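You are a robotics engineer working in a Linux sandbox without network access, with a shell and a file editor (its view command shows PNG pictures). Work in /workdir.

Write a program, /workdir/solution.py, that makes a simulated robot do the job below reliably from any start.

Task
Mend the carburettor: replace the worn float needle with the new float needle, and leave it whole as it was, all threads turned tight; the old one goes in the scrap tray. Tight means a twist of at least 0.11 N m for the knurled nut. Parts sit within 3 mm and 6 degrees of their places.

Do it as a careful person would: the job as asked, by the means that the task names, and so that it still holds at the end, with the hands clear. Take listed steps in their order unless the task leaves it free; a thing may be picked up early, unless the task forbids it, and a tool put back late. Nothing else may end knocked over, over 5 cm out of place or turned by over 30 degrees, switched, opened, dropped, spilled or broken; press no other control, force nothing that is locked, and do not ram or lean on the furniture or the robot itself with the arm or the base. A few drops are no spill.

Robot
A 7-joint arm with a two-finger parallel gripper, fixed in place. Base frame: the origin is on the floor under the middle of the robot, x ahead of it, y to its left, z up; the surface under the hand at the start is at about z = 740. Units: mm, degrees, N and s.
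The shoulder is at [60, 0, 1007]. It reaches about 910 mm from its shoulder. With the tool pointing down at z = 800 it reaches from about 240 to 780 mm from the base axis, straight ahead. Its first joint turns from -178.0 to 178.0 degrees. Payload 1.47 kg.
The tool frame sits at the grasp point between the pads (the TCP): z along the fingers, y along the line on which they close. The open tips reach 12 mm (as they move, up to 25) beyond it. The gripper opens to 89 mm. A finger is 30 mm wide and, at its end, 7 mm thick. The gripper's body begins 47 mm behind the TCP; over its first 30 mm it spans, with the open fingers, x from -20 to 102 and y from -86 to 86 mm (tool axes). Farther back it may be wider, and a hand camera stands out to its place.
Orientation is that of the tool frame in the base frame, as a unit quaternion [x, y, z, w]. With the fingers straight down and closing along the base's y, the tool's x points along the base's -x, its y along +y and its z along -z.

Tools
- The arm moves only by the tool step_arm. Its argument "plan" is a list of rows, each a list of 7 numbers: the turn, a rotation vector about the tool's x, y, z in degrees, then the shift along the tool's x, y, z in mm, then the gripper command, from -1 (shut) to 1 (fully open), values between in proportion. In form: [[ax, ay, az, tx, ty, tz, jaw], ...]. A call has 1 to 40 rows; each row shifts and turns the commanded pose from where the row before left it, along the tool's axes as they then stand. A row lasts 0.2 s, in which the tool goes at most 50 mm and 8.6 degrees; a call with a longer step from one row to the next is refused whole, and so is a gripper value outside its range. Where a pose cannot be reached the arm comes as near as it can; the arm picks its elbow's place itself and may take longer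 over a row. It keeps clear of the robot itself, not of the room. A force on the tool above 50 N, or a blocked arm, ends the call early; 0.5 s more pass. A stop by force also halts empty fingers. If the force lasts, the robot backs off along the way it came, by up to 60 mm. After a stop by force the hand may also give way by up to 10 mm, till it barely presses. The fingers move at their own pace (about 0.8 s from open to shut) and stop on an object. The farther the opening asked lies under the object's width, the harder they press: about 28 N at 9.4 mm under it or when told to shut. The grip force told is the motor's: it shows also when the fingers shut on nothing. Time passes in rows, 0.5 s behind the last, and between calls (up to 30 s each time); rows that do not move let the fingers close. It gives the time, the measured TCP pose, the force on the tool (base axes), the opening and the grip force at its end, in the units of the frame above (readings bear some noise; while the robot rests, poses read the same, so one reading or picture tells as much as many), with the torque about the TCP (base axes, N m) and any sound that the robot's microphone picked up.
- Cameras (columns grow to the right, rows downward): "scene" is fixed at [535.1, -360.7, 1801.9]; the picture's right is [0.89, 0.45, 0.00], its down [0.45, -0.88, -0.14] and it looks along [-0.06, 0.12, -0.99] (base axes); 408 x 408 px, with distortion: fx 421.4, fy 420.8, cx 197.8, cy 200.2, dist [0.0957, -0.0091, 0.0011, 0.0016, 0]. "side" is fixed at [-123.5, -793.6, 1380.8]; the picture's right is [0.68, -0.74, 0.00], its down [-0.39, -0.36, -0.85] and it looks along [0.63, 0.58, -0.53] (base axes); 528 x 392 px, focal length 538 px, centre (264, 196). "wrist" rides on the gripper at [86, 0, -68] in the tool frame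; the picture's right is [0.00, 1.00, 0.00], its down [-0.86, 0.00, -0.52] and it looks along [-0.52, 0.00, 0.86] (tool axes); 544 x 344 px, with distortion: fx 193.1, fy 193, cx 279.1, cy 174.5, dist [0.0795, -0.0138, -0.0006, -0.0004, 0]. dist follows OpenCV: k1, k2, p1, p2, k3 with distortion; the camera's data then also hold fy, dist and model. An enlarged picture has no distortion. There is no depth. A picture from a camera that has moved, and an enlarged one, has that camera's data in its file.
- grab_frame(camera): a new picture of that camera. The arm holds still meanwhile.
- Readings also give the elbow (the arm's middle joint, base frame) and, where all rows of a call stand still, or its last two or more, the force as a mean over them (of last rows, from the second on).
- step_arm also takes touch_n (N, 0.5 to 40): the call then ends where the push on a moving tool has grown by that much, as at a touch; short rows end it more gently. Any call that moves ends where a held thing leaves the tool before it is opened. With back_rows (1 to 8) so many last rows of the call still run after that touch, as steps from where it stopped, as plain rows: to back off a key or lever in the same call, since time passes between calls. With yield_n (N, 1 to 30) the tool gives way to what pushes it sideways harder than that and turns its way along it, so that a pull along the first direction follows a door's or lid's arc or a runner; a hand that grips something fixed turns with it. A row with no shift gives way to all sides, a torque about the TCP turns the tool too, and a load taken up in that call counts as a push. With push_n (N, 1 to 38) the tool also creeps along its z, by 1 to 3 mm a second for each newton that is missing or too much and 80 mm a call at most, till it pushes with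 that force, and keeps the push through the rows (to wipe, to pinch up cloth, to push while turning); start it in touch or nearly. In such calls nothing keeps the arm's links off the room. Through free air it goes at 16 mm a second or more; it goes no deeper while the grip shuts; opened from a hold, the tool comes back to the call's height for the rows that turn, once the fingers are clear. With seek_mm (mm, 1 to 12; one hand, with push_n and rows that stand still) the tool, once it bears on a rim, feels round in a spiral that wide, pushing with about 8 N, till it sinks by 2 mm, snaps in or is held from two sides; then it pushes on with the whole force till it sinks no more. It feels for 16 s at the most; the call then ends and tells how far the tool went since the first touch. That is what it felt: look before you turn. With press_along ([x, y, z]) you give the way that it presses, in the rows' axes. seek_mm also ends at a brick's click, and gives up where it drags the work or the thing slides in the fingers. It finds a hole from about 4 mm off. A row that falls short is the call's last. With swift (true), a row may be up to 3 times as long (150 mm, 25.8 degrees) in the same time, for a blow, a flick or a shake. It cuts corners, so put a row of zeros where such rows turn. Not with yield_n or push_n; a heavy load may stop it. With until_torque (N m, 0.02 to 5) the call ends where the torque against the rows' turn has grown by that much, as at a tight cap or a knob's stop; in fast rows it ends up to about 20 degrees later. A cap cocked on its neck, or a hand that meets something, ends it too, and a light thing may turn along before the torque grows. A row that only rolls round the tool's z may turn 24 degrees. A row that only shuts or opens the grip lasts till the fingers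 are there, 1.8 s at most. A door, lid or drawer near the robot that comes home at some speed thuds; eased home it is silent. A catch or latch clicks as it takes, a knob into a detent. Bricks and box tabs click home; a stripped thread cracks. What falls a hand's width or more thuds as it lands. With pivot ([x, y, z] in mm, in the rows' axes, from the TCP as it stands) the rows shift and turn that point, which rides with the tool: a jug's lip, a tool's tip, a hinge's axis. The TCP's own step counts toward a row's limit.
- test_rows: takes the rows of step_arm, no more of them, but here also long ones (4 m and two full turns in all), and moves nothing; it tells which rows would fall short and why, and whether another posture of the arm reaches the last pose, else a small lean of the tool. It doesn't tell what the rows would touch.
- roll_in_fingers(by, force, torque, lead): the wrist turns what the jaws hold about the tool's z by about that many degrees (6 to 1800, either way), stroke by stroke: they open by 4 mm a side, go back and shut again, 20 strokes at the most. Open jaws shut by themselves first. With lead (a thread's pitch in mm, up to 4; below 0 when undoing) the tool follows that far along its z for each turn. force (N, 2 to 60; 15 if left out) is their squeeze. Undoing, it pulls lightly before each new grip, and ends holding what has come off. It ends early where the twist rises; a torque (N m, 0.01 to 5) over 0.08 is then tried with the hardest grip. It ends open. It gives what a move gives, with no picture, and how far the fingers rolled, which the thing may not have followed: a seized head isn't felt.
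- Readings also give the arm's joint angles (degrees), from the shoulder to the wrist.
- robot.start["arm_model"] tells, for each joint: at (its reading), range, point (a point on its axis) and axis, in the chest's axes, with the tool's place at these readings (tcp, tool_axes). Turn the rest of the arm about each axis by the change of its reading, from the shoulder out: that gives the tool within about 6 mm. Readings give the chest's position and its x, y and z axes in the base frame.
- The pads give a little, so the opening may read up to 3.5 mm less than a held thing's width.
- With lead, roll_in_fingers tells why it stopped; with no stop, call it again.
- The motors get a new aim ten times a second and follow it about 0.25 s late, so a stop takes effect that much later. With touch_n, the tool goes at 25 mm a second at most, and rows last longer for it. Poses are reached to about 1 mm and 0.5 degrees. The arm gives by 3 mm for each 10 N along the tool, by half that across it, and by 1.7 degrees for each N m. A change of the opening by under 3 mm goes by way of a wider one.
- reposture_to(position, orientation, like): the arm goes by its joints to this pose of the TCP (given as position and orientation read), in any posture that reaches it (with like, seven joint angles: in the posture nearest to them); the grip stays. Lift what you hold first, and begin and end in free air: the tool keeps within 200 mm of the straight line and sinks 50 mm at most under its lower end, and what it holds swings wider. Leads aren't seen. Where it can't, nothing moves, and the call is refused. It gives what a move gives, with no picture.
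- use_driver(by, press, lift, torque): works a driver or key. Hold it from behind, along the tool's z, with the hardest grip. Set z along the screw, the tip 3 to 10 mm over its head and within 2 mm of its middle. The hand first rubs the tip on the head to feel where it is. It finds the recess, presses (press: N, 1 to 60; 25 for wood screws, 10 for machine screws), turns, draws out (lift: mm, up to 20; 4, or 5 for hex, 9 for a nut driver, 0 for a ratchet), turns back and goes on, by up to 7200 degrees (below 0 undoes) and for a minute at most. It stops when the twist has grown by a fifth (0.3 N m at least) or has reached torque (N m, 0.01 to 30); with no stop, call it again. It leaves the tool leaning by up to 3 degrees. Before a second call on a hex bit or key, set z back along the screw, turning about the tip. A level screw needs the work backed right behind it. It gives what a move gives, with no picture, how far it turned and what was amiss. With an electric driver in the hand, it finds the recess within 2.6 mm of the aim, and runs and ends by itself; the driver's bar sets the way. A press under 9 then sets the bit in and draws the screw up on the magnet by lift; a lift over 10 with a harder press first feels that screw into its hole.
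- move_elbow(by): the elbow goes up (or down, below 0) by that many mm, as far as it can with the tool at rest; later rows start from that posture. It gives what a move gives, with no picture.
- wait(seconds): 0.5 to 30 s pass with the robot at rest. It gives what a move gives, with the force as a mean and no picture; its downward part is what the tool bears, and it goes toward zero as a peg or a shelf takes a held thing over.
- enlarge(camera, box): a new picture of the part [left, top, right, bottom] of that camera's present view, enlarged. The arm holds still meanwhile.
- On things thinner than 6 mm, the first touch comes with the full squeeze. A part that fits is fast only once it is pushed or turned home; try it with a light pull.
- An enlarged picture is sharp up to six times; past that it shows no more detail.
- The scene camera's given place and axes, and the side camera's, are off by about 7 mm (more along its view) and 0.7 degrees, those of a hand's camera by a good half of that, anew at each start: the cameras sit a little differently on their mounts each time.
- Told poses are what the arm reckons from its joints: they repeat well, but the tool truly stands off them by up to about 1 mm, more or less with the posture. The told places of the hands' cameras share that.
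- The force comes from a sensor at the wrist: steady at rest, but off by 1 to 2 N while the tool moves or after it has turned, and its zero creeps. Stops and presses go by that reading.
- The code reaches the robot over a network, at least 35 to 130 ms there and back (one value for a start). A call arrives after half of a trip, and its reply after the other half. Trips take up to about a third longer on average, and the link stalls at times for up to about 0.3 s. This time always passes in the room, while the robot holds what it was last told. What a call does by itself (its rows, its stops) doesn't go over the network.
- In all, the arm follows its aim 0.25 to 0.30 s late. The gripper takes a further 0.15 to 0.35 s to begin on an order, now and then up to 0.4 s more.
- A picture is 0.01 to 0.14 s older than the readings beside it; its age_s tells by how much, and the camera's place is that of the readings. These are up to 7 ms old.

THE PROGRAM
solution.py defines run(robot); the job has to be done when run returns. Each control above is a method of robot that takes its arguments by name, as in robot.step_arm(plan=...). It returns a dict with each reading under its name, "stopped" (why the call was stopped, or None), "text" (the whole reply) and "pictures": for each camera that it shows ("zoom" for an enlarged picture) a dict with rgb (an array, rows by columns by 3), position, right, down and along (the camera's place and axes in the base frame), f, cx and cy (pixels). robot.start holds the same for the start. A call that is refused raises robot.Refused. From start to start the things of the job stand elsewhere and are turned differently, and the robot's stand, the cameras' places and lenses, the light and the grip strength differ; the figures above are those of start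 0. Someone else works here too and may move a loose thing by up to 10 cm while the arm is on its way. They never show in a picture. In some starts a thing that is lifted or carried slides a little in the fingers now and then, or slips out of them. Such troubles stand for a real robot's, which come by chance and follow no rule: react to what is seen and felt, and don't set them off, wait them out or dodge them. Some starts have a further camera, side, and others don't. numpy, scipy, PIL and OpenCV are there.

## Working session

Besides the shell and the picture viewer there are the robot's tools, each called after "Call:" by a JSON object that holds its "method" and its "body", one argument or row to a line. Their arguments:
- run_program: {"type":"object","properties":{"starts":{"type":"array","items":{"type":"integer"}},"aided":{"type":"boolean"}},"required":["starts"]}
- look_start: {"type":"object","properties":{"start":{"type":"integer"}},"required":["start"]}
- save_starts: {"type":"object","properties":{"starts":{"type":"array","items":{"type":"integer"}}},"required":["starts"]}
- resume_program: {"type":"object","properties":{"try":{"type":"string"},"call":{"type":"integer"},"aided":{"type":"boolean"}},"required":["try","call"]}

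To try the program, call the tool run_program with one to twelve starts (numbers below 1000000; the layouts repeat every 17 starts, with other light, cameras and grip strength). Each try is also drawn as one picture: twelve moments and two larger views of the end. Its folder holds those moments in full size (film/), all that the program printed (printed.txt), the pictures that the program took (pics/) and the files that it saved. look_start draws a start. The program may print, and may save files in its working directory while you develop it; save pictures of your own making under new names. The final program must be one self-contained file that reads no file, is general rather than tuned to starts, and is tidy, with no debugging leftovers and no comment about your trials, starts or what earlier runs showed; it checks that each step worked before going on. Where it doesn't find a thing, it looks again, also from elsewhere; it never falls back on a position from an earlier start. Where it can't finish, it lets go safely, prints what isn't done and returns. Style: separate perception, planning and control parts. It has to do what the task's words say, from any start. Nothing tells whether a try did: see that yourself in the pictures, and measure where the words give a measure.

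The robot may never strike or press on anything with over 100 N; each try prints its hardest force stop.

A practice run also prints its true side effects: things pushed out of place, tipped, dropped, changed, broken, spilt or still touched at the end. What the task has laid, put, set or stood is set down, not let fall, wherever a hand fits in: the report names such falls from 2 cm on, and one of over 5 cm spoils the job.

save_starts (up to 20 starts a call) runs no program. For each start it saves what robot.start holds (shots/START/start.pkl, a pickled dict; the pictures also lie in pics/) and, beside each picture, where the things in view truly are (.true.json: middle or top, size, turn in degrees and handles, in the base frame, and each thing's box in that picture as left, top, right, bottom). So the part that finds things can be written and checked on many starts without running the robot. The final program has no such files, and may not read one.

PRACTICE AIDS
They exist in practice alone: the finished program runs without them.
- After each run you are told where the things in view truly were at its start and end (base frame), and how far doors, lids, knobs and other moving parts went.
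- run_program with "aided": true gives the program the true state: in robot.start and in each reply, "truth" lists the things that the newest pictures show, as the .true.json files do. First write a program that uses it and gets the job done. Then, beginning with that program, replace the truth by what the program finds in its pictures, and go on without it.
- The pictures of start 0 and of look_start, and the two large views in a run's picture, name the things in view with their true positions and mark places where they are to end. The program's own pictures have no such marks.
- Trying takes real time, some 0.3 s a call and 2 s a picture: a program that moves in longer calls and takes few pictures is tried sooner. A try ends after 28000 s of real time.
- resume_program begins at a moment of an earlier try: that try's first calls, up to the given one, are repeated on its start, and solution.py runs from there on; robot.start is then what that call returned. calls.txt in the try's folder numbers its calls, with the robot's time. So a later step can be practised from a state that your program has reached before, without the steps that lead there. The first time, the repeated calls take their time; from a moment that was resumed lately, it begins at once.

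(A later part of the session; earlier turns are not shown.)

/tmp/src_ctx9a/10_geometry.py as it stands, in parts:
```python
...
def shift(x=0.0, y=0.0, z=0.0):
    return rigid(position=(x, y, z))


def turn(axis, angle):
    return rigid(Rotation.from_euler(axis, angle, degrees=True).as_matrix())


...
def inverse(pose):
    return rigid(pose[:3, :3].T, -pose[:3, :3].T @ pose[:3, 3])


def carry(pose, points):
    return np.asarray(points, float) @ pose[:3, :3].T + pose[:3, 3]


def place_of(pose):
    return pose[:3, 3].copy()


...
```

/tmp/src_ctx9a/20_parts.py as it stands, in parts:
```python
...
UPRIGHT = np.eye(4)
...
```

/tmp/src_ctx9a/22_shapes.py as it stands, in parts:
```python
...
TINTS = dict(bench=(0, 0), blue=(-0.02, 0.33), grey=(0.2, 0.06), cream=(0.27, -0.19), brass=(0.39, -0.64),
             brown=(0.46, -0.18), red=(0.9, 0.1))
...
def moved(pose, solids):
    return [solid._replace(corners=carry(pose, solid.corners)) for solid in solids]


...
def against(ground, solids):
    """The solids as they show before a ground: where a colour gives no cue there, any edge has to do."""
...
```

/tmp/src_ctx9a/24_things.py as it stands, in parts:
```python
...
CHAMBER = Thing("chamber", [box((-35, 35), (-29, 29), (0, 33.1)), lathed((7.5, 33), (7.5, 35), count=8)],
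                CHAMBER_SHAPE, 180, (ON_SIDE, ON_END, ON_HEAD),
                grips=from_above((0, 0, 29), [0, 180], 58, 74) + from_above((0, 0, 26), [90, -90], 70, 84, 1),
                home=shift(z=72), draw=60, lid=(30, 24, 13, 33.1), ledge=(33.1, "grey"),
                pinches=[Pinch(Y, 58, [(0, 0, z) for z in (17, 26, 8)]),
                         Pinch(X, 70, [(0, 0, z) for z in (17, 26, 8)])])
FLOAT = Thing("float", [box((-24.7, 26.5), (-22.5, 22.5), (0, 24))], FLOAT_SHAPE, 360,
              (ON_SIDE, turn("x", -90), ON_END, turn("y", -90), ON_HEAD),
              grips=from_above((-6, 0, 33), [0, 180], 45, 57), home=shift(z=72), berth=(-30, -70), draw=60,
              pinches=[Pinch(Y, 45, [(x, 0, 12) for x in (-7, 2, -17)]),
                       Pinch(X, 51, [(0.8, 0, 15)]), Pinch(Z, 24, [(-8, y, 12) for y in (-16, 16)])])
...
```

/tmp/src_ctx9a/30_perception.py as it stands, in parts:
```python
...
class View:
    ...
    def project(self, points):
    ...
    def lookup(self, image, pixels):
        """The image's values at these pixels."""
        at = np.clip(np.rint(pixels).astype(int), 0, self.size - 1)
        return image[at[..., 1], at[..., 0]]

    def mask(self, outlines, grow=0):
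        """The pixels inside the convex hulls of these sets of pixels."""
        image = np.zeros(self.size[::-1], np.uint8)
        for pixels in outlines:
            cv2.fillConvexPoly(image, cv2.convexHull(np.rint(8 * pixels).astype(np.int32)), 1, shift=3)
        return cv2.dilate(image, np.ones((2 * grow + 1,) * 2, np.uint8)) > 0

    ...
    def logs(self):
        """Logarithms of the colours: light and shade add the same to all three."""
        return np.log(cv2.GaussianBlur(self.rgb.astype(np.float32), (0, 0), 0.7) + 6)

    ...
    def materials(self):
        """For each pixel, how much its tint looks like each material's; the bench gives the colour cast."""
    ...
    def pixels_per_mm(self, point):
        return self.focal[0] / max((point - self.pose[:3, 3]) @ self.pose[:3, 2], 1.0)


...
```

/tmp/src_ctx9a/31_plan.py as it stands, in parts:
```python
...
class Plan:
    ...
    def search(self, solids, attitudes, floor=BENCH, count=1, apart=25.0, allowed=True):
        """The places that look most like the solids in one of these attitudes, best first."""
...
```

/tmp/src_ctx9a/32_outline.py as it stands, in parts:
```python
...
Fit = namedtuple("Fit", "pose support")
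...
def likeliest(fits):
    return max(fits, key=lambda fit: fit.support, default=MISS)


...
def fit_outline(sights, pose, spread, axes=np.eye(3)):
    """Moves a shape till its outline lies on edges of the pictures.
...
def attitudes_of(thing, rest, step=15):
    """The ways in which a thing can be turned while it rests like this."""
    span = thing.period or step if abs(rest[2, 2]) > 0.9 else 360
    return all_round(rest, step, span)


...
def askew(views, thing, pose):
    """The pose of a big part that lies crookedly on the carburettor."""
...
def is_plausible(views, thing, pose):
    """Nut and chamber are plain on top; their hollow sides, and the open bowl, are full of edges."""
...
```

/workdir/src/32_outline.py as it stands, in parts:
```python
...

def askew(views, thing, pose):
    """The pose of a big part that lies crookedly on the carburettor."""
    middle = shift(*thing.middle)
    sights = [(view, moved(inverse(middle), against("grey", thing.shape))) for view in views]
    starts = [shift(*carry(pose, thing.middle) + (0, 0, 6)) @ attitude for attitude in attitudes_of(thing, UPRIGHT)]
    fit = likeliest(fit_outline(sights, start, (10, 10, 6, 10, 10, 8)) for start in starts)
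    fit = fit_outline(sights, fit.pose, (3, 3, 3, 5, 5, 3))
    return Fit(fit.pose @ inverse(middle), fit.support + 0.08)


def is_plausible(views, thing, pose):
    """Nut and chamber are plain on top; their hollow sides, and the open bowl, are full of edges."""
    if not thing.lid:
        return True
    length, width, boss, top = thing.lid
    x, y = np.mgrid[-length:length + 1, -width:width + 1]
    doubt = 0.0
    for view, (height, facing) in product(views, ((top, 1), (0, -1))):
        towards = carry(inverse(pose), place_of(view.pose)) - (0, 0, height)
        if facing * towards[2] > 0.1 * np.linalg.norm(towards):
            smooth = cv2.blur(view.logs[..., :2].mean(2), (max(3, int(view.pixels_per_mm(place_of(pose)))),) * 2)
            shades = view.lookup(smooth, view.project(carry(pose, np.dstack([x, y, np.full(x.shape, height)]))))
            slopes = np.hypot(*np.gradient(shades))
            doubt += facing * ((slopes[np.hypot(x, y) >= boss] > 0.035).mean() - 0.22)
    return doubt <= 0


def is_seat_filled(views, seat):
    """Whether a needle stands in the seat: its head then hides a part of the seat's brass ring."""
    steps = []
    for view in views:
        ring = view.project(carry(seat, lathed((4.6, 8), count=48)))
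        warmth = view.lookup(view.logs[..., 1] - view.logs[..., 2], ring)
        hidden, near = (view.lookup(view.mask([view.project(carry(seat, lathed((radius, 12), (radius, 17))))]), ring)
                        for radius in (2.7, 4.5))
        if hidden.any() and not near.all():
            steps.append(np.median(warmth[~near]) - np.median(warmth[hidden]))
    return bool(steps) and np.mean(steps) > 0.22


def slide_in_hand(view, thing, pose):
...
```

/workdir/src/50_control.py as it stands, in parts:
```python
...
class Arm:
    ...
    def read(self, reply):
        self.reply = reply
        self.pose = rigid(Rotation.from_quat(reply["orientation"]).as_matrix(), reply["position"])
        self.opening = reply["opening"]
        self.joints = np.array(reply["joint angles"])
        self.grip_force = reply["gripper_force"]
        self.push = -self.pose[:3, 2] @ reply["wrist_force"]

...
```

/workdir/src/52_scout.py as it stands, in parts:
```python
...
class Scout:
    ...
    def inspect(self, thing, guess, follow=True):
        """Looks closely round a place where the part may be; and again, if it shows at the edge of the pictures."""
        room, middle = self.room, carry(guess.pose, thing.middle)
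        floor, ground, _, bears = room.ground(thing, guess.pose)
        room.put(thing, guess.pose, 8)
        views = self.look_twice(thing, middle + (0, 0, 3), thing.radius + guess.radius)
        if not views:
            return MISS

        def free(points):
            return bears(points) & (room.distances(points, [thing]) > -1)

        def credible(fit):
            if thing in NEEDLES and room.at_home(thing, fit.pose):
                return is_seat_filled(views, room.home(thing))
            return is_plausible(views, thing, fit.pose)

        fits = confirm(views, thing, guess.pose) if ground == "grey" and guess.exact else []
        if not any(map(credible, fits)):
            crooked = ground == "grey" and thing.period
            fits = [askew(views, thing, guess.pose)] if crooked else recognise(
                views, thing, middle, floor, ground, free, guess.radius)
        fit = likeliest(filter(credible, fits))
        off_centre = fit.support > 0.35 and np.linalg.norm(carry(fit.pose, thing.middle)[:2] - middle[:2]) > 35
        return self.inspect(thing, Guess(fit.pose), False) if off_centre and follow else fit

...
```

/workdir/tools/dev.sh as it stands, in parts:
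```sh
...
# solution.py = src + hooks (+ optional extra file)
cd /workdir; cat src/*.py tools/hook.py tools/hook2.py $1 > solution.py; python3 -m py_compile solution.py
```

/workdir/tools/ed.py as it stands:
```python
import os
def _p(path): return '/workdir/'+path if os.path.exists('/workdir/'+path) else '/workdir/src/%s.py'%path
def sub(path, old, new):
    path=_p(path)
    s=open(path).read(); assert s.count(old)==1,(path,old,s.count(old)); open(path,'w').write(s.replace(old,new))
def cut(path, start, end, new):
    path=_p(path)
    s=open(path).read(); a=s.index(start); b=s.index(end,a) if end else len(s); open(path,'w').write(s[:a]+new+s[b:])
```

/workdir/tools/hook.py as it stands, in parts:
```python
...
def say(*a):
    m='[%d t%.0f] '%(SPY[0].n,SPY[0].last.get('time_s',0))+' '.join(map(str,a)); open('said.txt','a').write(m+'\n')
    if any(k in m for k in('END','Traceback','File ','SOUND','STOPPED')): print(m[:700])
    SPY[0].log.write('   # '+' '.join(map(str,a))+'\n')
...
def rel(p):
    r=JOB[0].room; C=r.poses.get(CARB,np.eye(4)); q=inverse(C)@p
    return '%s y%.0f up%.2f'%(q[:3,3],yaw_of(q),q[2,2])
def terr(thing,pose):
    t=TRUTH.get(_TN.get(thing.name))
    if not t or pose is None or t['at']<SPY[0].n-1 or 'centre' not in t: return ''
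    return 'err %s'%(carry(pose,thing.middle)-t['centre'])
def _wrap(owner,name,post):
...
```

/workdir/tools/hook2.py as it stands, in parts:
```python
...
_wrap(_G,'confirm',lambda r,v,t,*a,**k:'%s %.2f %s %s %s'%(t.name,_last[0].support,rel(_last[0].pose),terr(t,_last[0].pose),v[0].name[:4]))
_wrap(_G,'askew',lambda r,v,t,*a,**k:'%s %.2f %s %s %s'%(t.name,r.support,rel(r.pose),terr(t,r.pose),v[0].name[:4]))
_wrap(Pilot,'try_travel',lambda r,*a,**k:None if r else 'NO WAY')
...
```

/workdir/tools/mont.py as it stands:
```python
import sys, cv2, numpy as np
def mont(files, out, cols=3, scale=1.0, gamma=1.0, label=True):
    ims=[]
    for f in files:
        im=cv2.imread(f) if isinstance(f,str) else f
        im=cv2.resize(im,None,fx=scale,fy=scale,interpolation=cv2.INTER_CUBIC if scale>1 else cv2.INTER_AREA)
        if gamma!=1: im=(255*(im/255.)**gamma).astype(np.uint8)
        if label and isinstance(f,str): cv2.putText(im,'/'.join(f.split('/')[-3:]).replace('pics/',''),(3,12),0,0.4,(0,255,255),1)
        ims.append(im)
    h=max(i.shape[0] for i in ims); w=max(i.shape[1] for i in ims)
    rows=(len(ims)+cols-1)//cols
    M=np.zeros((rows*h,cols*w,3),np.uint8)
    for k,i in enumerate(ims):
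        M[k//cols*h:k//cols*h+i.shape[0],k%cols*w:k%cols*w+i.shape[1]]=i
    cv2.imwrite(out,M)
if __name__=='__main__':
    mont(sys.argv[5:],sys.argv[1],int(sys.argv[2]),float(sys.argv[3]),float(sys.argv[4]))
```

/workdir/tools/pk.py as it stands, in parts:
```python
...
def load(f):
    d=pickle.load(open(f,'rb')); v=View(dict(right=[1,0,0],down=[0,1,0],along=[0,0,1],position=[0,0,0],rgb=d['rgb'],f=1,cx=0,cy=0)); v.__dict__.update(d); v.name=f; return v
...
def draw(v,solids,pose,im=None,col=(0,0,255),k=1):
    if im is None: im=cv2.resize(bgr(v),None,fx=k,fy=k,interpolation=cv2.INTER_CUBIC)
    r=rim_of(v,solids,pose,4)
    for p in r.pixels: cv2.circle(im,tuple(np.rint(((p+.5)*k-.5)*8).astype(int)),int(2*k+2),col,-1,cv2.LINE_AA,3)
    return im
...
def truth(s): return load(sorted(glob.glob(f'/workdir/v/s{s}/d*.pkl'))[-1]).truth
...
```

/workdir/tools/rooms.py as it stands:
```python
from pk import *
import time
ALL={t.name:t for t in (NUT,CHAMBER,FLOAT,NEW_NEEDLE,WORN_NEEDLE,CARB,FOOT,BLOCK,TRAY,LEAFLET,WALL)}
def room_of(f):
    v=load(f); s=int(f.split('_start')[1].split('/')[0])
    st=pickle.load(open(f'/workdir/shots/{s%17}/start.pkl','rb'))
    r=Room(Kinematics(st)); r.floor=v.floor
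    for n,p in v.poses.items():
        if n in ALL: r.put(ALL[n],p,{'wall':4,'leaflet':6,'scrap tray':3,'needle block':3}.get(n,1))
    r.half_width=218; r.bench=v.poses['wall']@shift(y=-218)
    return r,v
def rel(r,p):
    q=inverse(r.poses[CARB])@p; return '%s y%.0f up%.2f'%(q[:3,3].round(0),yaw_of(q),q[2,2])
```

```bash
cd /workdir; for s in 0 5 6 9 11 12; do echo "== $s"; grep -E "DROP|askew|confirm (chamber|float)|RAISE|CYCLE|recognise (chamber|float) 0.[4-9]" runs/041_start$s/said.txt | sed 's/true tilt//; s/next.*  *d/d/; s/  */ /g' | cut -c1-125 | awk -v n=0 '/DROP/{n=0} {n++; if(n<=4 || /RAISE|CYCLE/) print}' | head -42; done
```

```text
== 0
[125 t224] confirm chamber 0.57 [ 0.3 0.2 72. ] y0 up1.00 err [ 0.2 -0.5 0.8] d028
[133 t239] DROP chamber z 14 d [-0.4 -0.9 0. ]
[144 t253] confirm chamber 0.59 [-0.4 1.3 72.8] y0 up1.00 err [ 0.8 -0. 1.7] d030
[161 t285] recognise chamber 0.63 [-164.3 -74.3 -0.2] y150 up1.00 err [ 0.2 -0.7 0.7] 0 d033
[165 t292] recognise chamber 0.64 [-164.2 -74.2 -0.1] y150 up1.00 err [ 0.3 -0.8 0.7] 0 d035
[185 t327] CYCLE OK chamber
[195 t343] DROP chamber z 17 d [ 0. -0.4 0. ]
[204 t354] confirm chamber 0.57 [ 0. 0.4 71.8] y0 up1.00 err [ 0.4 -0.2 0.6] d042
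[221 t387] recognise chamber 0.63 [-164.4 -75.4 -0. ] y150 up1.00 err [ 0.2 -0.6 0.8] 0 d045
[225 t393] recognise chamber 0.64 [-164.4 -75.4 -0. ] y150 up1.00 err [ 0.1 -0.6 0.8] 0 d047
[243 t426] CYCLE OK chamber
[253 t443] DROP chamber z 60 d [ -5.7 -10.3 0. ]
[262 t455] confirm chamber 0.45 [ 1.7 1.8 71.5] y1 up1.00 err [910.1 814.1 812.3] d054
[262 t455] askew chamber 0.57 [ 4.9 14.4 73.1] y171 up0.97 err [918.4 811.6 813.5] d054
[295 t507] confirm chamber 0.52 [ 1.2 0.1 69.8] y-0 up1.00 err [908.1 815.1 810.6] d073
== 5
[122 t206] confirm chamber 0.56 [ 0.3 -0.2 71.9] y0 up1.00 err [ 0.3 -0.3 0.5] d028
[130 t220] DROP chamber z 32 d [ 0.6 -1.4 0. ]
[141 t233] confirm chamber 0.35 [-0.3 -1.6 73.3] y1 up1.00 err [-1.7 10.6 -8.1] d030
[141 t233] askew chamber 0.53 [ 2.6 1. 84.8] y-176 up1.00 err [0.8 6.8 3.3] d030
[156 t263] recognise chamber 0.64 [-298. -16.9 -0.2] y150 up1.00 err [ 0. -0.1 0.3] 0 d033
[180 t303] CYCLE OK chamber
[190 t318] DROP chamber z 20 d [-1.3 0.5 0. ]
[199 t329] confirm chamber 0.57 [-0.8 -0.5 71.9] y0 up1.00 err [-0.1 -0.4 0.5] d042
[205 t345] RAISE in try_travel Mishap('the arm stopped: stopped in row 12: the held thing left the tool; the commanded pose i
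[211 t354] recognise chamber 0.52 [-139.2 -77.6 -0. ] y80 up1.00 err [7.6 4. 0.5] 180 d044
[271 t468] CYCLE OK chamber
[281 t485] DROP chamber z 60 d [14.8 4.6 0. ]
[290 t496] confirm chamber 0.43 [-2.9 1.1 70.1] y0 up1.00 err [-136.2 -68.7 70.7] d061
[290 t496] askew chamber 0.55 [ 3.3 -9.4 71.3] y-90 up1.00 err [-148.3 -74.3 71.8] d061
[308 t515] recognise chamber 0.63 [-71.9 138. -0.2] y85 up1.00 err [0.2 0. 0.4] 0 d074
[336 t562] CYCLE OK chamber
== 6
[120 t214] confirm chamber 0.60 [ 0.3 0.9 71.7] y-0 up1.00 err [ 0.1 -0.3 1.2] d028
[126 t228] DROP chamber z 60 d [-4.5 6.5 0. ]
[135 t240] confirm chamber 0.23 [ 0.1 -0.1 71.1] y-0 up1.00 err [ 20.9 -12. -5.4] d030
[135 t240] askew chamber 0.42 [ 0.5 -4.9 73.4] y90 up0.99 err [ 18.8 -13.6 -3.1] d030
[167 t290] confirm chamber 0.30 [-0.7 -0.1 70.4] y-0 up1.00 err [ 20.5 -11.4 -6. ] d049
[189 t338] RAISE in try_travel Mishap('the arm stopped: stopped in row 2: the held thing left the tool; the commanded pose is
[211 t382] CYCLE OK chamber
[221 t400] DROP chamber z 60 d [ -5.5 -12.5 0. ]
[230 t413] confirm chamber 0.44 [ 0.8 -4.2 68.2] y-0 up1.00 err [ 185.3 1211.2 797.8] d062
[230 t413] askew chamber 0.59 [ 2.1 10.3 69.6] y90 up1.00 err [ 196.2 1222.1 799.1] d062
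[268 t468] confirm chamber 0.42 [-4. -0.2 71.8] y-0 up1.00 err [ 184.7 1217.2 801.3] d081
== 9
[129 t231] confirm chamber 0.58 [ 0. -0. 72.2] y0 up1.00 err [0.3 0.2 0.6] d028
[137 t246] DROP chamber z 38 d [-0.9 -0.5 0. ]
[150 t262] confirm chamber 0.57 [-0.5 -0.3 71.8] y0 up1.00 err [-0.1 -0.2 0.2] d030
[165 t293] recognise chamber 0.64 [-316. -28.7 -0.1] y150 up1.00 err [0.3 0.1 0.3] 0 d033
[169 t301] recognise chamber 0.64 [-316.3 -28.6 -0.3] y150 up1.00 err [0.4 0.4 0.2] 0 d035
[191 t338] CYCLE OK chamber
[203 t358] DROP chamber z 51 d [-0.6 -1.3 0. ]
[214 t372] confirm chamber 0.30 [ 0.6 1.8 71.5] y3 up1.00 err [ -1.8 7.1 -11.1] d042
[214 t372] askew chamber 0.63 [ 3.6 2.6 83.1] y-176 up0.96 err [ 0. 0.1 -0.1] d042
[231 t405] recognise chamber 0.64 [-315.5 -29.8 -0. ] y150 up1.00 err [0.2 0.6 0.4] 0 d045
[256 t452] CYCLE OK chamber
[266 t469] DROP chamber z 60 d [-16.7 4.6 0. ]
[275 t481] confirm chamber 0.46 [ 0.2 -3.6 67.4] y0 up1.00 err [ 175.5 -130.3 67.8] d054
[275 t481] askew chamber 0.56 [ 5.9 -3.7 67.5] y180 up1.00 err [ 175.5 -134.9 67.9] d054
[301 t514] recognise chamber 0.50 [-130.2 -179.9 35.1] y47 up-1.00 err [-0.7 0.2 0.5] 180 d069
[419 t730] CYCLE OK chamber
[429 t746] DROP chamber z 18 d [-0.5 -0.6 0. ]
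[438 t758] confirm chamber 0.58 [-0.3 -0.5 77.8] y-6 up1.00 err [-0.3 -0.3 0.2] d119
[454 t791] recognise chamber 0.64 [-315.5 -30. -0.1] y150 up1.00 err [ 0. -0.3 0.4] 0 d122
[458 t798] recognise chamber 0.64 [-315.4 -30. 0. ] y150 up1.00 err [-0. -0.4 0.5] 0 d124
[478 t834] CYCLE OK chamber
[510 t892] DROP float z 21 d [-0.4 0.4 0. ]
[521 t908] confirm float 0.54 [-0.7 -0.3 71.7] y1 up1.00 err [ 0. -0. -0.3] d136
[536 t938] recognise float 0.63 [-315.2 91. 0.1] y-30 up1.00 err [-0.4 -0.3 0.1] 0 d139
[540 t948] recognise float 0.63 [-315.4 91. 0.1] y-30 up1.00 err [-0.4 -0.1 0. ] 0 d141
[561 t986] CYCLE OK float
[571 t1002] DROP float z 31 d [ 0.9 -1.3 0. ]
[580 t1015] confirm float 0.52 [-0.7 -1.5 71.3] y0 up1.00 err [-0.2 -0.1 -0.8] d149
[596 t1047] recognise float 0.63 [-315.9 90.6 0.2] y-30 up1.00 err [0.1 0.3 0.1] 0 d152
[600 t1056] recognise float 0.63 [-315.7 90.4 0.1] y-30 up1.00 err [0. 0.2 0. ] 0 d154
[616 t1090] CYCLE OK float
[626 t1108] DROP float z 60 d [-2.5 15. 0. ]
[635 t1121] confirm float 0.33 [ 2.5 -0.1 71.3] y-1 up1.00 err [-0. 3.8 -0.8] d161
[635 t1121] askew float 0.61 [ 6.5 -0.5 70.7] y-1 up1.00 err [-0.2 -0.4 -1.4] d161
[650 t1156] recognise float 0.63 [-315.2 90.8 0.3] y-30 up1.00 err [0.3 0.7 0.2] 0 d164
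[675 t1205] CYCLE OK float
[685 t1221] DROP float z 22 d [-1.1 -1.5 0. ]
[694 t1234] confirm float 0.51 [ 0.4 -0.5 73.8] y-5 up1.00 err [-0.4 0.1 -1.3] d174
[710 t1268] recognise float 0.63 [-314.5 90.1 0.1] y-30 up1.00 err [-0.3 -0.1 0. ] 0 d177
[714 t1277] recognise float 0.63 [-314.4 90.3 0.1] y-30 up1.00 err [-0.1 -0.1 0. ] 0 d179
[739 t1319] CYCLE OK float
== 11
[122 t212] confirm chamber 0.56 [ 0.4 0.9 72.2] y0 up1.00 err [ 0.7 -0.1 1.4] d028
[128 t226] DROP chamber z 47 d [-2.2 -2.2 0. ]
[137 t237] confirm chamber 0.32 [-2.1 0.7 72.8] y2 up1.00 err [ 2.4 -4.6 -9. ] d030
[137 t237] askew chamber 0.66 [-1.9 -0.9 83.1] y179 up0.94 err [ 0.4 -0.1 0.2] d030
[152 t269] recognise chamber 0.63 [-224.1 -74.8 -0.3] y150 up1.00 err [-0.8 0.2 0.9] 0 d033
[178 t312] CYCLE OK chamber
[192 t333] DROP chamber z 20 d [ 0.7 -0.6 0. ]
[205 t348] confirm chamber 0.55 [ 0.5 -0.2 71.6] y-1 up1.00 err [-0. -0.2 0.8] d042
[222 t380] recognise chamber 0.64 [-225.2 -75.5 -0.4] y150 up1.00 err [-0.5 0.2 0.8] 0 d045
[227 t389] recognise chamber 0.63 [-224.9 -75.3 -0.3] y150 up1.00 err [-0.3 -0. 0.9] 0 d047
[249 t426] CYCLE OK chamber
[265 t448] DROP chamber z 16 d [-1.3 -0.8 0. ]
[278 t464] confirm chamber 0.56 [ 0.2 -0.6 71.7] y-0 up1.00 err [-0.3 -0. 0.9] d054
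[296 t497] recognise chamber 0.64 [-224.8 -75.4 -0.4] y150 up1.00 err [-0.4 -0.1 0.8] 0 d057
[302 t507] recognise chamber 0.63 [-224.8 -75.4 -0.5] y150 up1.00 err [-0.4 -0.1 0.7] 0 d059
[324 t544] CYCLE OK chamber
[336 t564] DROP chamber z 60 d [14.1 8.5 0. ]
[347 t577] confirm chamber 0.45 [ 1.1 -0.3 68.4] y0 up1.00 err [-131.4 22.2 69.5] d066
[347 t577] askew chamber 0.54 [ 2.8 -5.9 70.9] y91 up0.99 err [-137. 21.9 72. ] d066
[366 t604] recognise chamber 0.64 [ 23.1 131.8 34.5] y-72 up-1.00 err [-0.1 0.1 0.7] 180 d079
[453 t763] CYCLE OK chamber
[495 t830] DROP float z 38 d [-0.6 -0.6 0. ]
[508 t846] confirm float 0.52 [ 0.3 -0.7 71.4] y1 up1.00 err [-0.5 0.3 0.1] d106
[531 t885] recognise float 0.62 [-315.2 -14.2 -0.1] y-30 up1.00 err [0.3 0.5 0.6] 0 d109
[539 t899] recognise float 0.61 [-314.9 -14.2 -0.1] y-30 up1.00 err [0.3 0.3 0.6] 0 d111
[563 t940] CYCLE OK float
[579 t961] DROP float z 27 d [-1. 0.4 0. ]
[592 t978] confirm float 0.26 [ 2.3 -0.6 72.4] y3 up1.00 err [-1.7 0.2 -1.9] d118
[592 t978] askew float 0.58 [ 2.5 -1.9 74.2] y16 up0.99 err [-0.6 0.1 -0.3] d118
[609 t1015] recognise float 0.61 [-315.8 -15.1 -0.1] y0 up1.00 err [-0.2 -0. 0.6] 0 d121
[631 t1060] CYCLE OK float
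[641 t1076] DROP float z 28 d [ 0.7 -1. 0. ]
[650 t1089] confirm float 0.52 [-0.3 -0.3 70.9] y1 up1.00 err [-0.1 0. -0.4] d130
[665 t1120] recognise float 0.62 [-315.2 -15. -0.2] y-29 up1.00 err [-0.5 0.5 0.5] 0 d133
[669 t1128] recognise float 0.62 [-315.1 -14.9 -0.2] y-29 up1.00 err [-0.4 0.4 0.5] 0 d135
[685 t1161] CYCLE OK float
[695 t1178] DROP float z 60 d [-17.8 7. 0. ]
[704 t1191] confirm float 0.20 [ 5.7 2.8 70.3] y0 up1.00 err [ 49.1 -106.9 56.9] d142
[704 t1191] askew float 0.31 [ 9.8 10.3 77. ] y12 up0.99 err [ 55.8 -108.8 63.7] d142
[731 t1242] confirm float 0.12 [-1.8 0.2 72.3] y-0 up1.00 err [ 46.1 -99. 59. ] d159
[862 t1505] CYCLE OK float
== 12
[125 t211] confirm chamber 0.56 [ 0.9 1. 71.9] y0 up1.00 err [-0.7 -0.9 1.1] d028
[131 t223] DROP chamber z 30 d [ 0.3 -0.7 0. ]
[140 t234] confirm chamber 0.56 [ 0.5 0.9 71.9] y0 up1.00 err [ 0.6 -0.7 1. ] d030
[155 t263] recognise chamber 0.61 [-165.1 -74.9 -0.4] y135 up1.00 err [0.1 0.3 0.8] 0 d033
[159 t270] recognise chamber 0.61 [-164.9 -74.9 -0.3] y135 up1.00 err [-0. 0.2 0.9] 0 d035
[254 t399] CYCLE OK chamber
[264 t414] DROP chamber z 60 d [-0.4 15.6 0. ]
[273 t426] confirm chamber 0.44 [ 1.2 -0.3 68.6] y0 up1.00 err [-297.4 -323.4 793.7] d060
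[273 t426] askew chamber 0.59 [ 0.1 0.9 65.4] y-177 up0.98 err [-292.3 -322.8 790.1] d060
[305 t478] confirm chamber 0.53 [ 1.1 -0.3 71.4] y-0 up1.00 err [-297.8 -324.3 796.6] d079
```

```bash
cd /workdir; cat > tools/t30.py <<'E'
import sys; sys.path.insert(0,'/workdir/tools')
from rooms import *
C=[('041_start6',30),('041_start6',49),('040_start214',86),('040_start214',88),('041_start5',30),('041_start9',42),('041_start11',30),
   ('041_start0',54),('041_start5',61),('041_start6',62),('041_start9',54),('041_start11',66),('041_start12',60),
   ('041_start9',161),('041_start11',118),('041_start11',142),('031_start135',77),('032_start144',42)]
def case(run,n):
    fs=[glob.glob(f'/workdir/runs/{run}/d{k:03d}_*')[0] for k in (n,n+1)]; vs=[load(f) for f in fs]
    th=FLOAT if 'float' in fs[0] else CHAMBER
    t=vs[1].truth.get({'chamber':'float chamber','float':'twin float'}[th.name]); c=np.array(t['centre']) if t else np.array([168,526,826.]) if '214' in run else None
    return vs,th,vs[0].poses['carburettor']@th.home,c,t
if __name__=='__main__':
  ims=[]
  for run,n in C[int(sys.argv[1])::int(sys.argv[2])]:
    vs,th,home,c,t=case(run,n); t0=time.time()
    fits=askew(vs,th,home); fits=[fits] if isinstance(fits,Fit) else list(fits)
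    ok=[f for f in fits if is_plausible(vs,th,f.pose)]; b=likeliest(ok)
    print(run,n,th.name,'true off',None if c is None else (c-carry(home,th.middle)).round(),'tilt',t and t.get('tilt'),'->','%.2f'%b.support,(carry(b.pose,th.middle)-c).round(1) if ok and c is not None else '','up %.2f'%b.pose[2,2] if ok else '','| all',' '.join('%.2f'%f.support for f in fits),'%.1fs'%(time.time()-t0),flush=True)
    if ok: ims+=[draw(v,th.shape,b.pose) for v in vs]
  mont(ims,'/tmp/a%s.png'%sys.argv[1],4,0.7)
E
python3 tools/t30.py 0 1
```

```text
041_start6 30 chamber true off [-21.  11.   4.] tilt 32 -> 0.00   | all 0.42 2.0s
041_start6 49 chamber true off [-21.  11.   4.] tilt 32 -> 0.46 [ 9.8 -5.5  3.2] up 0.97 | all 0.46 2.1s
040_start214 86 chamber true off [-18.  21.  -4.] tilt None -> 0.00   | all 0.37 1.8s
040_start214 88 chamber true off [-18.  21.  -4.] tilt None -> 0.00   | all 0.40 1.7s
041_start5 30 chamber true off [ -0. -11.   9.] tilt 18 -> 0.53 [0.8 6.8 3.3] up 1.00 | all 0.53 2.0s
041_start9 42 chamber true off [ 4. -8. 11.] tilt 16 -> 0.63 [ 0.   0.1 -0.1] up 0.96 | all 0.63 1.7s
041_start11 30 chamber true off [-1.  8. 10.] tilt 19 -> 0.66 [ 0.4 -0.1  0.2] up 0.94 | all 0.66 1.8s
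041_start0 54 chamber true off [-908. -816. -813.] tilt 0 -> 0.00   | all 0.57 1.5s
041_start5 61 chamber true off [138.  72. -73.] tilt 0 -> 0.00   | all 0.55 1.8s
041_start6 62 chamber true off [ -188. -1215.  -802.] tilt 90 -> 0.00   | all 0.59 1.9s
041_start9 54 chamber true off [-179.  130.  -72.] tilt 180 -> 0.00   | all 0.56 1.8s
041_start11 66 chamber true off [132. -23. -73.] tilt 180 -> 0.00   | all 0.54 1.5s
041_start12 60 chamber true off [ 297.  323. -797.] tilt 115 -> 0.00   | all 0.59 1.5s
041_start9 161 float true off [-0. -6.  0.] tilt 0 -> 0.61 [-0.2 -0.4 -1.4] up 1.00 | all 0.61 3.5s
041_start11 118 float true off [ 1. -2.  2.] tilt 7 -> 0.58 [-0.6  0.1 -0.3] up 0.99 | all 0.58 3.9s
041_start11 142 float true off [-46. 101. -59.] tilt 90 -> 0.31 [  55.8 -108.8   63.7] up 0.99 | all 0.31 4.0s
031_start135 77 float true off None tilt None -> 0.35  up 1.00 | all 0.35 3.9s
032_start144 42 float true off None tilt None -> 0.31  up 1.00 | all 0.31 4.0s
```

```bash
cd /workdir; sed -n 1,24p src/22_shapes.py; cat > tools/t31.py <<'E'
import sys; sys.path.insert(0,'/workdir/tools')
from t30 import *
def share(vs,pose):
    out=[]
    for v in vs:
        m=v.mask([v.project(carry(pose,s.corners)) for s in FLOAT.shape if s.material=='cream'])&~v.hidden
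        out.append(v.materials[m,list(TINTS).index('cream')].mean() if m.any() else np.nan)
    return np.round(out,2)
import re
pos=[];neg=[];loose=[]
for f in sorted(glob.glob('/workdir/runs/0[34]*_start*/said.txt')):
    for l in open(f):
        m=re.search(r'(confirm|recognise) float (\S+) \[(.*?)\] y(\S+) up(\S+) .* d(\d+)',l)
        if m and (m.group(1)=='confirm'):
            n=int(m.group(6)); fs=[glob.glob(f[:-8]+'d%03d_inspect_float*'%k) for k in (n,n+1)]
            if all(fs):
                vs=[load(x[0]) for x in fs]; s=share(vs,vs[0].poses['carburettor']@FLOAT.home); (pos if float(m.group(2))>0.42 else neg).append((float(s.mean()),float(m.group(2)),f.split('/')[3]))
pos.sort(); print(len(pos),pos[:8],pos[len(pos)//2]); print(neg)
E
python3 tools/t31.py
```

```text
# What the cameras look for: convex solids and flat marks, each with a cue and a material.  A cue weighs
# the logarithms of red, green and blue so that the sum is higher inside the outline than outside; ANY
# takes every edge.  A material's tint is the logarithm of red and of blue over green, less the bench's.
WARM, RED, BLUE = (5, 0, -5), (12, -12, 0), (-5, 0, 5)
DARK, LIGHT, ANY = (-1.5, -1.5, -1.5), (1.5, 1.5, 1.5), (0, 0, 0)
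BENCH_TINT = (-0.15, -0.22)
TINTS = dict(bench=(0, 0), blue=(-0.02, 0.33), grey=(0.2, 0.06), cream=(0.27, -0.19), brass=(0.39, -0.64),
             brown=(0.46, -0.18), red=(0.9, 0.1))
Solid = namedtuple("Solid", "corners cue material facing", defaults=(None, 0))


def mark(corners, cue, facing=1, material=None):
    """A flat outline that shows only from above (facing 1) or only from below (-1)."""
    return Solid(corners, cue, material, facing)


def moved(pose, solids):
    return [solid._replace(corners=carry(pose, solid.corners)) for solid in solids]


def mirrored(solids):
    return solids + [solid._replace(corners=solid.corners * (1, -1, 1)) for solid in solids]


212 [(0.8700000047683716, 0.48, '033_start160'), (0.8799999952316284, 0.51, '032_start149'), (0.8799999952316284, 0.51, '040_start220'), (0.8799999952316284, 0.52, '041_start11'), (0.8799999952316284, 0.52, '041_start11'), (0.8849999904632568, 0.52, '032_start139'), (0.8849999904632568, 0.55, '031_start129'), (0.8899999856948853, 0.46, '033_start160')] (0.9150000214576721, 0.51, '032_start148')
[(0.004999999888241291, 0.15, '031_start135'), (0.009999999776482582, 0.12, '032_start144'), (0.7849999666213989, 0.26, '041_start11'), (0.004999999888241291, 0.2, '041_start11'), (0.004999999888241291, 0.12, '041_start11'), (0.004999999888241291, 0.13, '041_start11'), (0.7900000214576721, 0.33, '041_start9')]
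```

```bash
cd /workdir; python3 - <<'E'
import sys; sys.path.insert(0,'tools')
from ed import *
cut('32_outline','def askew(','def is_seat_filled','''def askew(views, thing, pose):
    """The likeliest poses of a big part that lies crookedly on the carburettor, or hangs slantwise on its stud."""
    middle = shift(*thing.middle)
    sights = [(view, moved(inverse(middle), against("grey", thing.shape))) for view in views]
    starts = [shift(z=6) @ attitude for attitude in attitudes_of(thing, UPRIGHT)]
    for heading, (out, rise, lean), yaw in product(range(0, 360, 45), ((9, 10, 17), (24, 2, 33)), (-24, 0, 24)):
        starts.append(turn("z", heading) @ shift(out, 0, rise) @ turn("y", lean) @ turn("z", yaw - heading))
    fits = [fit_outline(sights, pose @ middle @ start, (10, 10, 6, 10, 10, 12)) for start in starts]
    for rough in sorted(fits, key=lambda fit: -fit.support)[:3]:
        fit = fit_outline(sights, rough.pose, (3, 3, 3, 5, 5, 3))
        yield Fit(fit.pose @ inverse(middle), fit.support + 0.08)


def share_of(material, views, thing, pose):
    """How much of what is made of a material in a part shows that material's tint."""
    tints = []
    for view in views:
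        inside = view.mask(view.project(carry(pose, solid.corners)) for solid in thing.shape
                           if solid.material == material)
        tints += list(view.materials[inside & ~view.hidden, list(TINTS).index(material)])
    return sum(tints) / max(len(tints), 1)


def is_plausible(views, thing, pose):
    """The float is cream.  Nut and chamber are plain on top; their hollow sides and the bowl are full of edges."""
    if not thing.lid:
        return thing is not FLOAT or share_of("cream", views, thing, pose) > 0.35
    length, width, boss, top = thing.lid
    x, y = np.mgrid[-length:length + 1, -width:width + 1]
    doubt = 0.0
    for view, (height, facing) in product(views, ((top, 1), (0, -1))):
        towards = carry(inverse(pose), place_of(view.pose)) - (0, 0, height)
        if facing * towards[2] > 0.1 * np.linalg.norm(towards):
            smooth = cv2.blur(view.logs[..., :2].mean(2), (max(3, int(view.pixels_per_mm(place_of(pose)))),) * 2)
            shades = view.lookup(smooth, view.project(carry(pose, np.dstack([x, y, np.full(x.shape, height)]))))
            slopes = np.hypot(*np.gradient(shades))
            doubt += facing * ((slopes[np.hypot(x, y) >= boss] > 0.035).mean() - 0.22)
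    return doubt <= 0


''')
sub('52_scout','fits = [askew(views, thing, guess.pose)] if crooked','fits = askew(views, thing, guess.pose) if crooked')
sub('tools/hook.py',"""_wrap(_G,'askew',lambda r,v,t,*a,**k:'%s %.2f %s %s %s'%(t.name,r.support,rel(r.pose),terr(t,r.pose),v[0].name[:4]))""",
"""_ak=askew
def askew(v,t,p):
    fits=list(_ak(v,t,p)); r=likeliest(fits); say('askew %s %.2f %s %s plausible %s %s'%(t.name,r.support,rel(r.pose),terr(t,r.pose),[int(is_plausible(v,t,f.pose)) for f in fits],v[0].name[:4])); return fits""")
E
python3 tools/t30.py 0 2 > /tmp/o0 & python3 tools/t30.py 1 2; wait; cat /tmp/o0
```

```text
041_start6 49 chamber true off [-21.  11.   4.] tilt 32 -> 0.68 [-0.  -0.1  0.9] up 0.85 | all 0.68 0.68 0.67 16.7s
040_start214 88 chamber true off [-18.  21.  -4.] tilt None -> 0.50 [  4.7 -10.9  -0.5] up 0.91 | all 0.49 0.50 0.44 13.5s
041_start9 42 chamber true off [ 4. -8. 11.] tilt 16 -> 0.62 [ 0.   0.1 -0.1] up 0.96 | all 0.62 0.62 0.62 16.3s
041_start0 54 chamber true off [-908. -816. -813.] tilt 0 -> 0.00   | all 0.61 0.59 0.59 17.5s
041_start6 62 chamber true off [ -188. -1215.  -802.] tilt 90 -> 0.00   | all 0.58 0.57 0.57 17.2s
041_start11 66 chamber true off [132. -23. -73.] tilt 180 -> 0.00   | all 0.60 0.59 0.57 17.6s
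041_start9 161 float true off [-0. -6.  0.] tilt 0 -> 0.61 [-0.3 -0.2 -1.8] up 1.00 | all 0.60 0.61 0.61 19.8s
041_start11 142 float true off [-46. 101. -59.] tilt 90 -> 0.00   | all 0.31 0.30 0.29 22.4s
032_start144 42 float true off None tilt None -> 0.00   | all 0.31 0.32 0.30 18.9s
041_start6 30 chamber true off [-21.  11.   4.] tilt 32 -> 0.71 [ 0.5 -0.7  0.7] up 0.84 | all 0.71 0.70 0.68 17.6s
040_start214 86 chamber true off [-18.  21.  -4.] tilt None -> 0.47 [  4.7 -11.5  -0.3] up 0.89 | all 0.47 0.47 0.42 17.3s
041_start5 30 chamber true off [ -0. -11.   9.] tilt 18 -> 0.70 [0.4 0.3 0.2] up 0.95 | all 0.70 0.70 0.70 17.1s
041_start11 30 chamber true off [-1.  8. 10.] tilt 19 -> 0.66 [ 0.4 -0.1  0.3] up 0.94 | all 0.66 0.66 0.66 17.9s
041_start5 61 chamber true off [138.  72. -73.] tilt 0 -> 0.00   | all 0.60 0.59 0.58 15.5s
041_start9 54 chamber true off [-179.  130.  -72.] tilt 180 -> 0.00   | all 0.60 0.57 0.58 16.7s
041_start12 60 chamber true off [ 297.  323. -797.] tilt 115 -> 0.00   | all 0.58 0.56 0.56 14.2s
041_start11 118 float true off [ 1. -2.  2.] tilt 7 -> 0.59 [-0.7  0.1 -0. ] up 0.99 | all 0.59 0.58 0.59 21.7s
031_start135 77 float true off None tilt None -> 0.00   | all 0.35 0.35 0.34 20.8sTraceback (most recent call last):
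  File "<stdin>", line 45, in <module>
  File "/workdir/tools/ed.py", line 5, in sub
    s=open(path).read(); assert s.count(old)==1,(path,old,s.count(old)); open(path,'w').write(s.replace(old,new))
                                ^^^^^^^^^^^^^^^
AssertionError: ('/workdir/tools/hook.py', "_wrap(_G,'askew',lambda r,v,t,*a,**k:'%s %.2f %s %s %s'%(t.name,r.support,rel(r.pose),terr(t,r.pose),v[0].name[:4]))", 0)
```

```bash
cd /workdir; python3 - <<'E'
import sys; sys.path.insert(0,'tools')
from ed import *
import re
for f in ('tools/hook.py','tools/hook2.py'):
    s=open(f).read()
    m=re.search(r"^_wrap\(_G,'askew'.*$",s,re.M)
    if m:
        s=s.replace(m.group(0),"""_ak=askew
def askew(v,t,p):
    fits=list(_ak(v,t,p)); r=likeliest(fits); say('askew %s %.2f %s %s plausible %s %s'%(t.name,r.support,rel(r.pose),terr(t,r.pose),[int(is_plausible(v,t,f.pose)) for f in fits],v[0].name[:4])); return fits"""); open(f,'w').write(s); print('ok',f)
E
grep -n askew tools/hook*.py | cut -c1-80; awk '/^\[159 /,/^\[254 /' runs/041_start12/said.txt | cut -c1-130 | awk 'NR<9 || NR>22'; echo; awk '/^\[301 /,/^\[419 /' runs/041_start9/said.txt | cut -c1-150
```

```text
ok tools/hook2.py
tools/hook2.py:13:_ak=askew
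tools/hook2.py:14:def askew(v,t,p):
tools/hook2.py:15:    fits=list(_ak(v,t,p)); r=likeliest(fits); say('askew %s %.
[159 t270] recognise chamber 0.61 [-164.9  -74.9   -0.3] y135 up1.00 err [-0.   0.2  0.9] true tilt 0 next 0.49/-1 d035
[164 t280] take chamber yaw 135 tilt 0 op 58.0
[166 t283] slide_in_hand chamber 0.43 shift [10.5  0.   4.6] err [-7.8 -8.   9.7] d037
[169 t286] lower chamber [ 0.  0. 72.] y-0 up1.00 yaw -180 tilt 0 short 62.5
[170 t286] slide_in_hand chamber 0.39 shift [ 0.2 -0.  -8.4] err [-8.5 -9.  11.9] d038
[173 t289] lower chamber [-1.3 -0.  72. ] y-0 up1.00 yaw -180 tilt 0 short 70.5
[174 t289] slide_in_hand chamber 0.39 shift [0.3 0.  0.1] err [-9.  -9.1 11.5] d039
[177 t292] lower chamber [ 1.3  0.  72. ] y-0 up1.00 yaw -180 tilt 0 short 70.9
[206 t314] slide_in_hand chamber 0.39 shift [ 0.4 -0.  -0. ] err [-8.1 -8.3 12.6] d047
[209 t317] lower chamber [ 2.6  0.  72. ] y-0 up1.00 yaw -180 tilt 0 short 71.5
[210 t317] slide_in_hand chamber 0.39 shift [0.3 0.  0.2] err [-8.9 -8.6 12.5] d048
[214 t324] slide_in_hand chamber 0.33 shift [-1.6  0.  -1. ] err [-12.2  -7.4  12.6] d049
[216 t325] lower chamber [-165.   -75.    -0.5] y-15 up1.00 yaw 165 tilt 0 short 30.3
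[218 t328] recover done
[222 t333] recognise chamber 0.56 [-191.1  -69.1   34.4] y-14 up0.00 err [-0.5 -0.4  0.1] true tilt 90 next 0.56/0 d050
[227 t347] take chamber yaw -14 tilt -20 op 58.0
[229 t351] slide_in_hand chamber 0.19 shift [ 0. -0. -0.] err [28.2 16.1 -0.6] d052
[232 t356] lower chamber [-300.   -15.    -0.5] y-15 up1.00 yaw -15 tilt 70 short 0.4
[238 t367] recognise chamber 0.60 [-276.6  -20.6   -0.5] y165 up1.00 err [-0.4  0.2  0.7] true tilt 0 next 0.48/-1 d053
[243 t379] take chamber yaw 165 tilt 0 op 58.0
[245 t383] slide_in_hand chamber 0.47 shift [-0.5 -0.   0.5] err [ 0.  -0.8  0.1] d055
[248 t390] lower chamber [ 0.  0. 72.] y-0 up1.00 yaw -180 tilt 0 short -0.5
[254 t399] confirm chamber 0.56 [ 0.5  1.5 72. ] y0 up1.00 err [-0.1 -1.1  1.1] d056

[301 t514] recognise chamber 0.50 [-130.2 -179.9   35.1] y47 up-1.00 err [-0.7  0.2  0.5] true tilt 180 next 0.48/1 d069
[307 t531] recognise chamber 0.53 [-130.2 -179.7   35.1] y47 up-1.00 err [-0.5  0.2  0.5] true tilt 180 next 0.52/1 d071
[314 t548] take chamber yaw 137 tilt -35 op 69.9
[318 t555] slide_in_hand chamber 0.66 shift [-0.3  0.   0.1] err [ 0.4  0.4 -0.4] d073
[320 t559] lower chamber [-297.5  -30.    29.4] y-90 up0.00 yaw 180 tilt 55 short -0.5
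[326 t570] recognise chamber 0.60 [-329.9  -29.7   29.1] y90 up0.00 err [ 0.3 -2.4  0.1] true tilt 90 next 0.60/0 d074
[330 t575] note_loose_furniture scrap tray [167.3 -41.    0.4] y90 needle block [-169.2   51.3    0.4] y-180
[340 t580] spot chamber 0.78 [-296.8  -28.1   29.4] y-90 up0.00 | 0.14 [-102.3 -179.    35.4] y30 up0.00 | 0.09 [-429.4 -170.    35.4] y-0 up0.00
[344 t590] recognise chamber 0.61 [-330.   -29.8   29.1] y90 up0.00 err [ 0.2 -2.4  0.1] true tilt 90 next 0.61/0 d087
[350 t601] confirm chamber 0.42 [-1.5  2.3 74.6] y1 up1.00 err [  32.8 -313.1   63. ] d089
[350 t601] askew chamber 0.53 [-9.4  0.8 74.9] y172 up0.98 err [  33.2 -307.8   63. ] d089
[354 t608] askew chamber 0.57 [ 6.5  0.9 74.1] y-179 up0.99 err [  33.8 -320.6   62.3] d091
[358 t617] recognise chamber 0.00   true tilt 90 next - d093
[362 t627] recognise chamber 0.00   true tilt 90 next - d095
[367 t635] note_loose_furniture scrap tray [196.7 -28.6   0.4] y180 needle block [-169.8   50.9    0.4] y-180
[377 t640] spot chamber 0.71 [-304.6  -26.9    0.4] y90 up1.00 | 0.29 [143.2  66.1  35.4] y180 up0.00 | 0.23 [280.5  60.8  29.4] y-30 up0.00
[382 t653] recognise chamber 0.61 [-296.9  -29.7   29.2] y-90 up0.00 err [ 0.2 -0.4  0.1] true tilt 90 next 0.61/0 d108
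[387 t665] take chamber yaw -180 tilt -20 op 70.5
[391 t678] slide_in_hand chamber 0.32 shift [-3.8 -0.   3.6] err [ 0.3 15.1  5.1] d110
[393 t681] lower chamber [-345.    45.     0.4] y90 up1.00 yaw -0 tilt 70 short 20.2
[396 t685] slide_in_hand chamber 0.30 shift [-0. -0.  0.] err [ 0.5 13.4  3.5] d111
[397 t687] lower chamber [-345.    90.     0.4] y90 up1.00 yaw -0 tilt 70 short 20.1
[399 t690] recover done
[403 t698] recognise chamber 0.64 [-342.9   90.6    0.1] y90 up1.00 err [-0.4  0.1  0.5] true tilt 0 next 0.50/-1 d112
[408 t708] take chamber yaw 90 tilt 0 op 58.1
[410 t713] slide_in_hand chamber 0.49 shift [-0.   0.   0.4] err [ 0.  -0.2 -0.4] d114
[413 t721] lower chamber [ 0.  0. 72.] y0 up1.00 yaw 0 tilt 0 short 0.3
[419 t730] confirm chamber 0.58 [ 0.3 -0.3 71.8] y0 up1.00 err [-0.1 -0.2  0.3] d115
```

```bash
cd /workdir; awk '/^161 /,/^172 /' runs/041_start12/log.txt | grep -v 'aim error' | cut -c1-200; python3 tools/pk.py /tmp/a.png 3 1 runs/041_start12/d03[278]*
```

```text
161 t274 step_arm follow<try_travel<g<travel n8 {} p[ 219.6 -318.8  799.8] a[ 0.3 -0.2] F[-0.2  0.3  0. ] T[-0.05, -0.03, -0.01] op74.3 g0 j[-10. -63.] 
162 t277 step_arm follow<feel<land<reach_for n11 {'touch_n': 3.0} p[ 219.9 -319.   769.8] a[ 0.3 -0.2] F[ 0.1 -0.2  0.1] T[0.01, 0.0, 0.01] op74.3 g0 j[-10.  -64.6] 
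163 t278 step_arm set_opening<squeeze<take<g n1 {} p[ 219.9 -319.   769.8] a[ 0.3 -0.2] F[0.2 0.  0.4] T[-0.01, 0.02, 0.0] op58.0 g28 j[-10.  -64.6] 
164 t280 step_arm follow<feel<lift<take n6 {'touch_n': 12.0} p[ 220.2 -318.8  799.8] a[ 0.3 -0.2] F[-0.2  0.1 -1. ] T[0.0, -0.03, 0.0] op58.0 g28 j[-10.4 -62.9] 
   # take chamber yaw 135 tilt 0 op 58.0
165 t283 step_arm follow<try_travel<g<travel n14 {} p[ 157.6 -489.4  908.7] a[44.8  0.3] F[ 2.8  4.4 10.8] T[0.21, -0.09, -0.01] op58.0 g27 j[ -19.6 -126.9] 
   # slide_in_hand chamber 0.43 shift [10.5  0.   4.6] err [-7.8 -8.   9.7] d037
167 t284 step_arm follow<go<hover<put n2 {} p[ 148.1 -498.5  908.9] a[45.1 -0.2] F[ 2.5 -0.8 12.9] T[0.11, -0.26, -0.03] op58.0 g28 j[ -20.1 -128.4] 
168 t285 step_arm follow<go<seat<put n1 {} p[ 148.1 -498.4  908.9] a[45.1 -0.2] F[ 2.5 -0.5 12.8] T[0.09, -0.24, -0.03] op58.0 g28 j[ -20.1 -128.4] 
169 t286 step_arm follow<feel<lower<g n19 {'touch_n': 3.0} p[ 147.9 -498.5  908.7] a[45.1 -0.2] F[0.  0.  0.3] T[0.02, 0.04, 0.0] op58.0 g28 j[ -20.1 -128.4] stopped in row 2: TOUCH
   # lower chamber [ 0.  0. 72.] y-0 up1.00 yaw -180 tilt 0 short 62.5
   # slide_in_hand chamber 0.39 shift [ 0.2 -0.  -8.4] err [-8.5 -9.  11.9] d038
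171 t287 step_arm follow<go<seat<put n2 {} p[ 148.1 -498.3  913. ] a[45.1 -0.2] F[ 0.1 -0.1 -0.8] T[0.01, 0.02, 0.0] op58.0 g28 j[ -20.2 -128.2] 
172 t288 step_arm follow<go<seat<put n1 {} p[ 148.9 -497.6  912.6] a[45.1 -0.2] F[ 0.1  0.  -0.8] T[-0.01, 0.02, -0.01] op58.0 g28 j[ -20.1 -128.1] 
```

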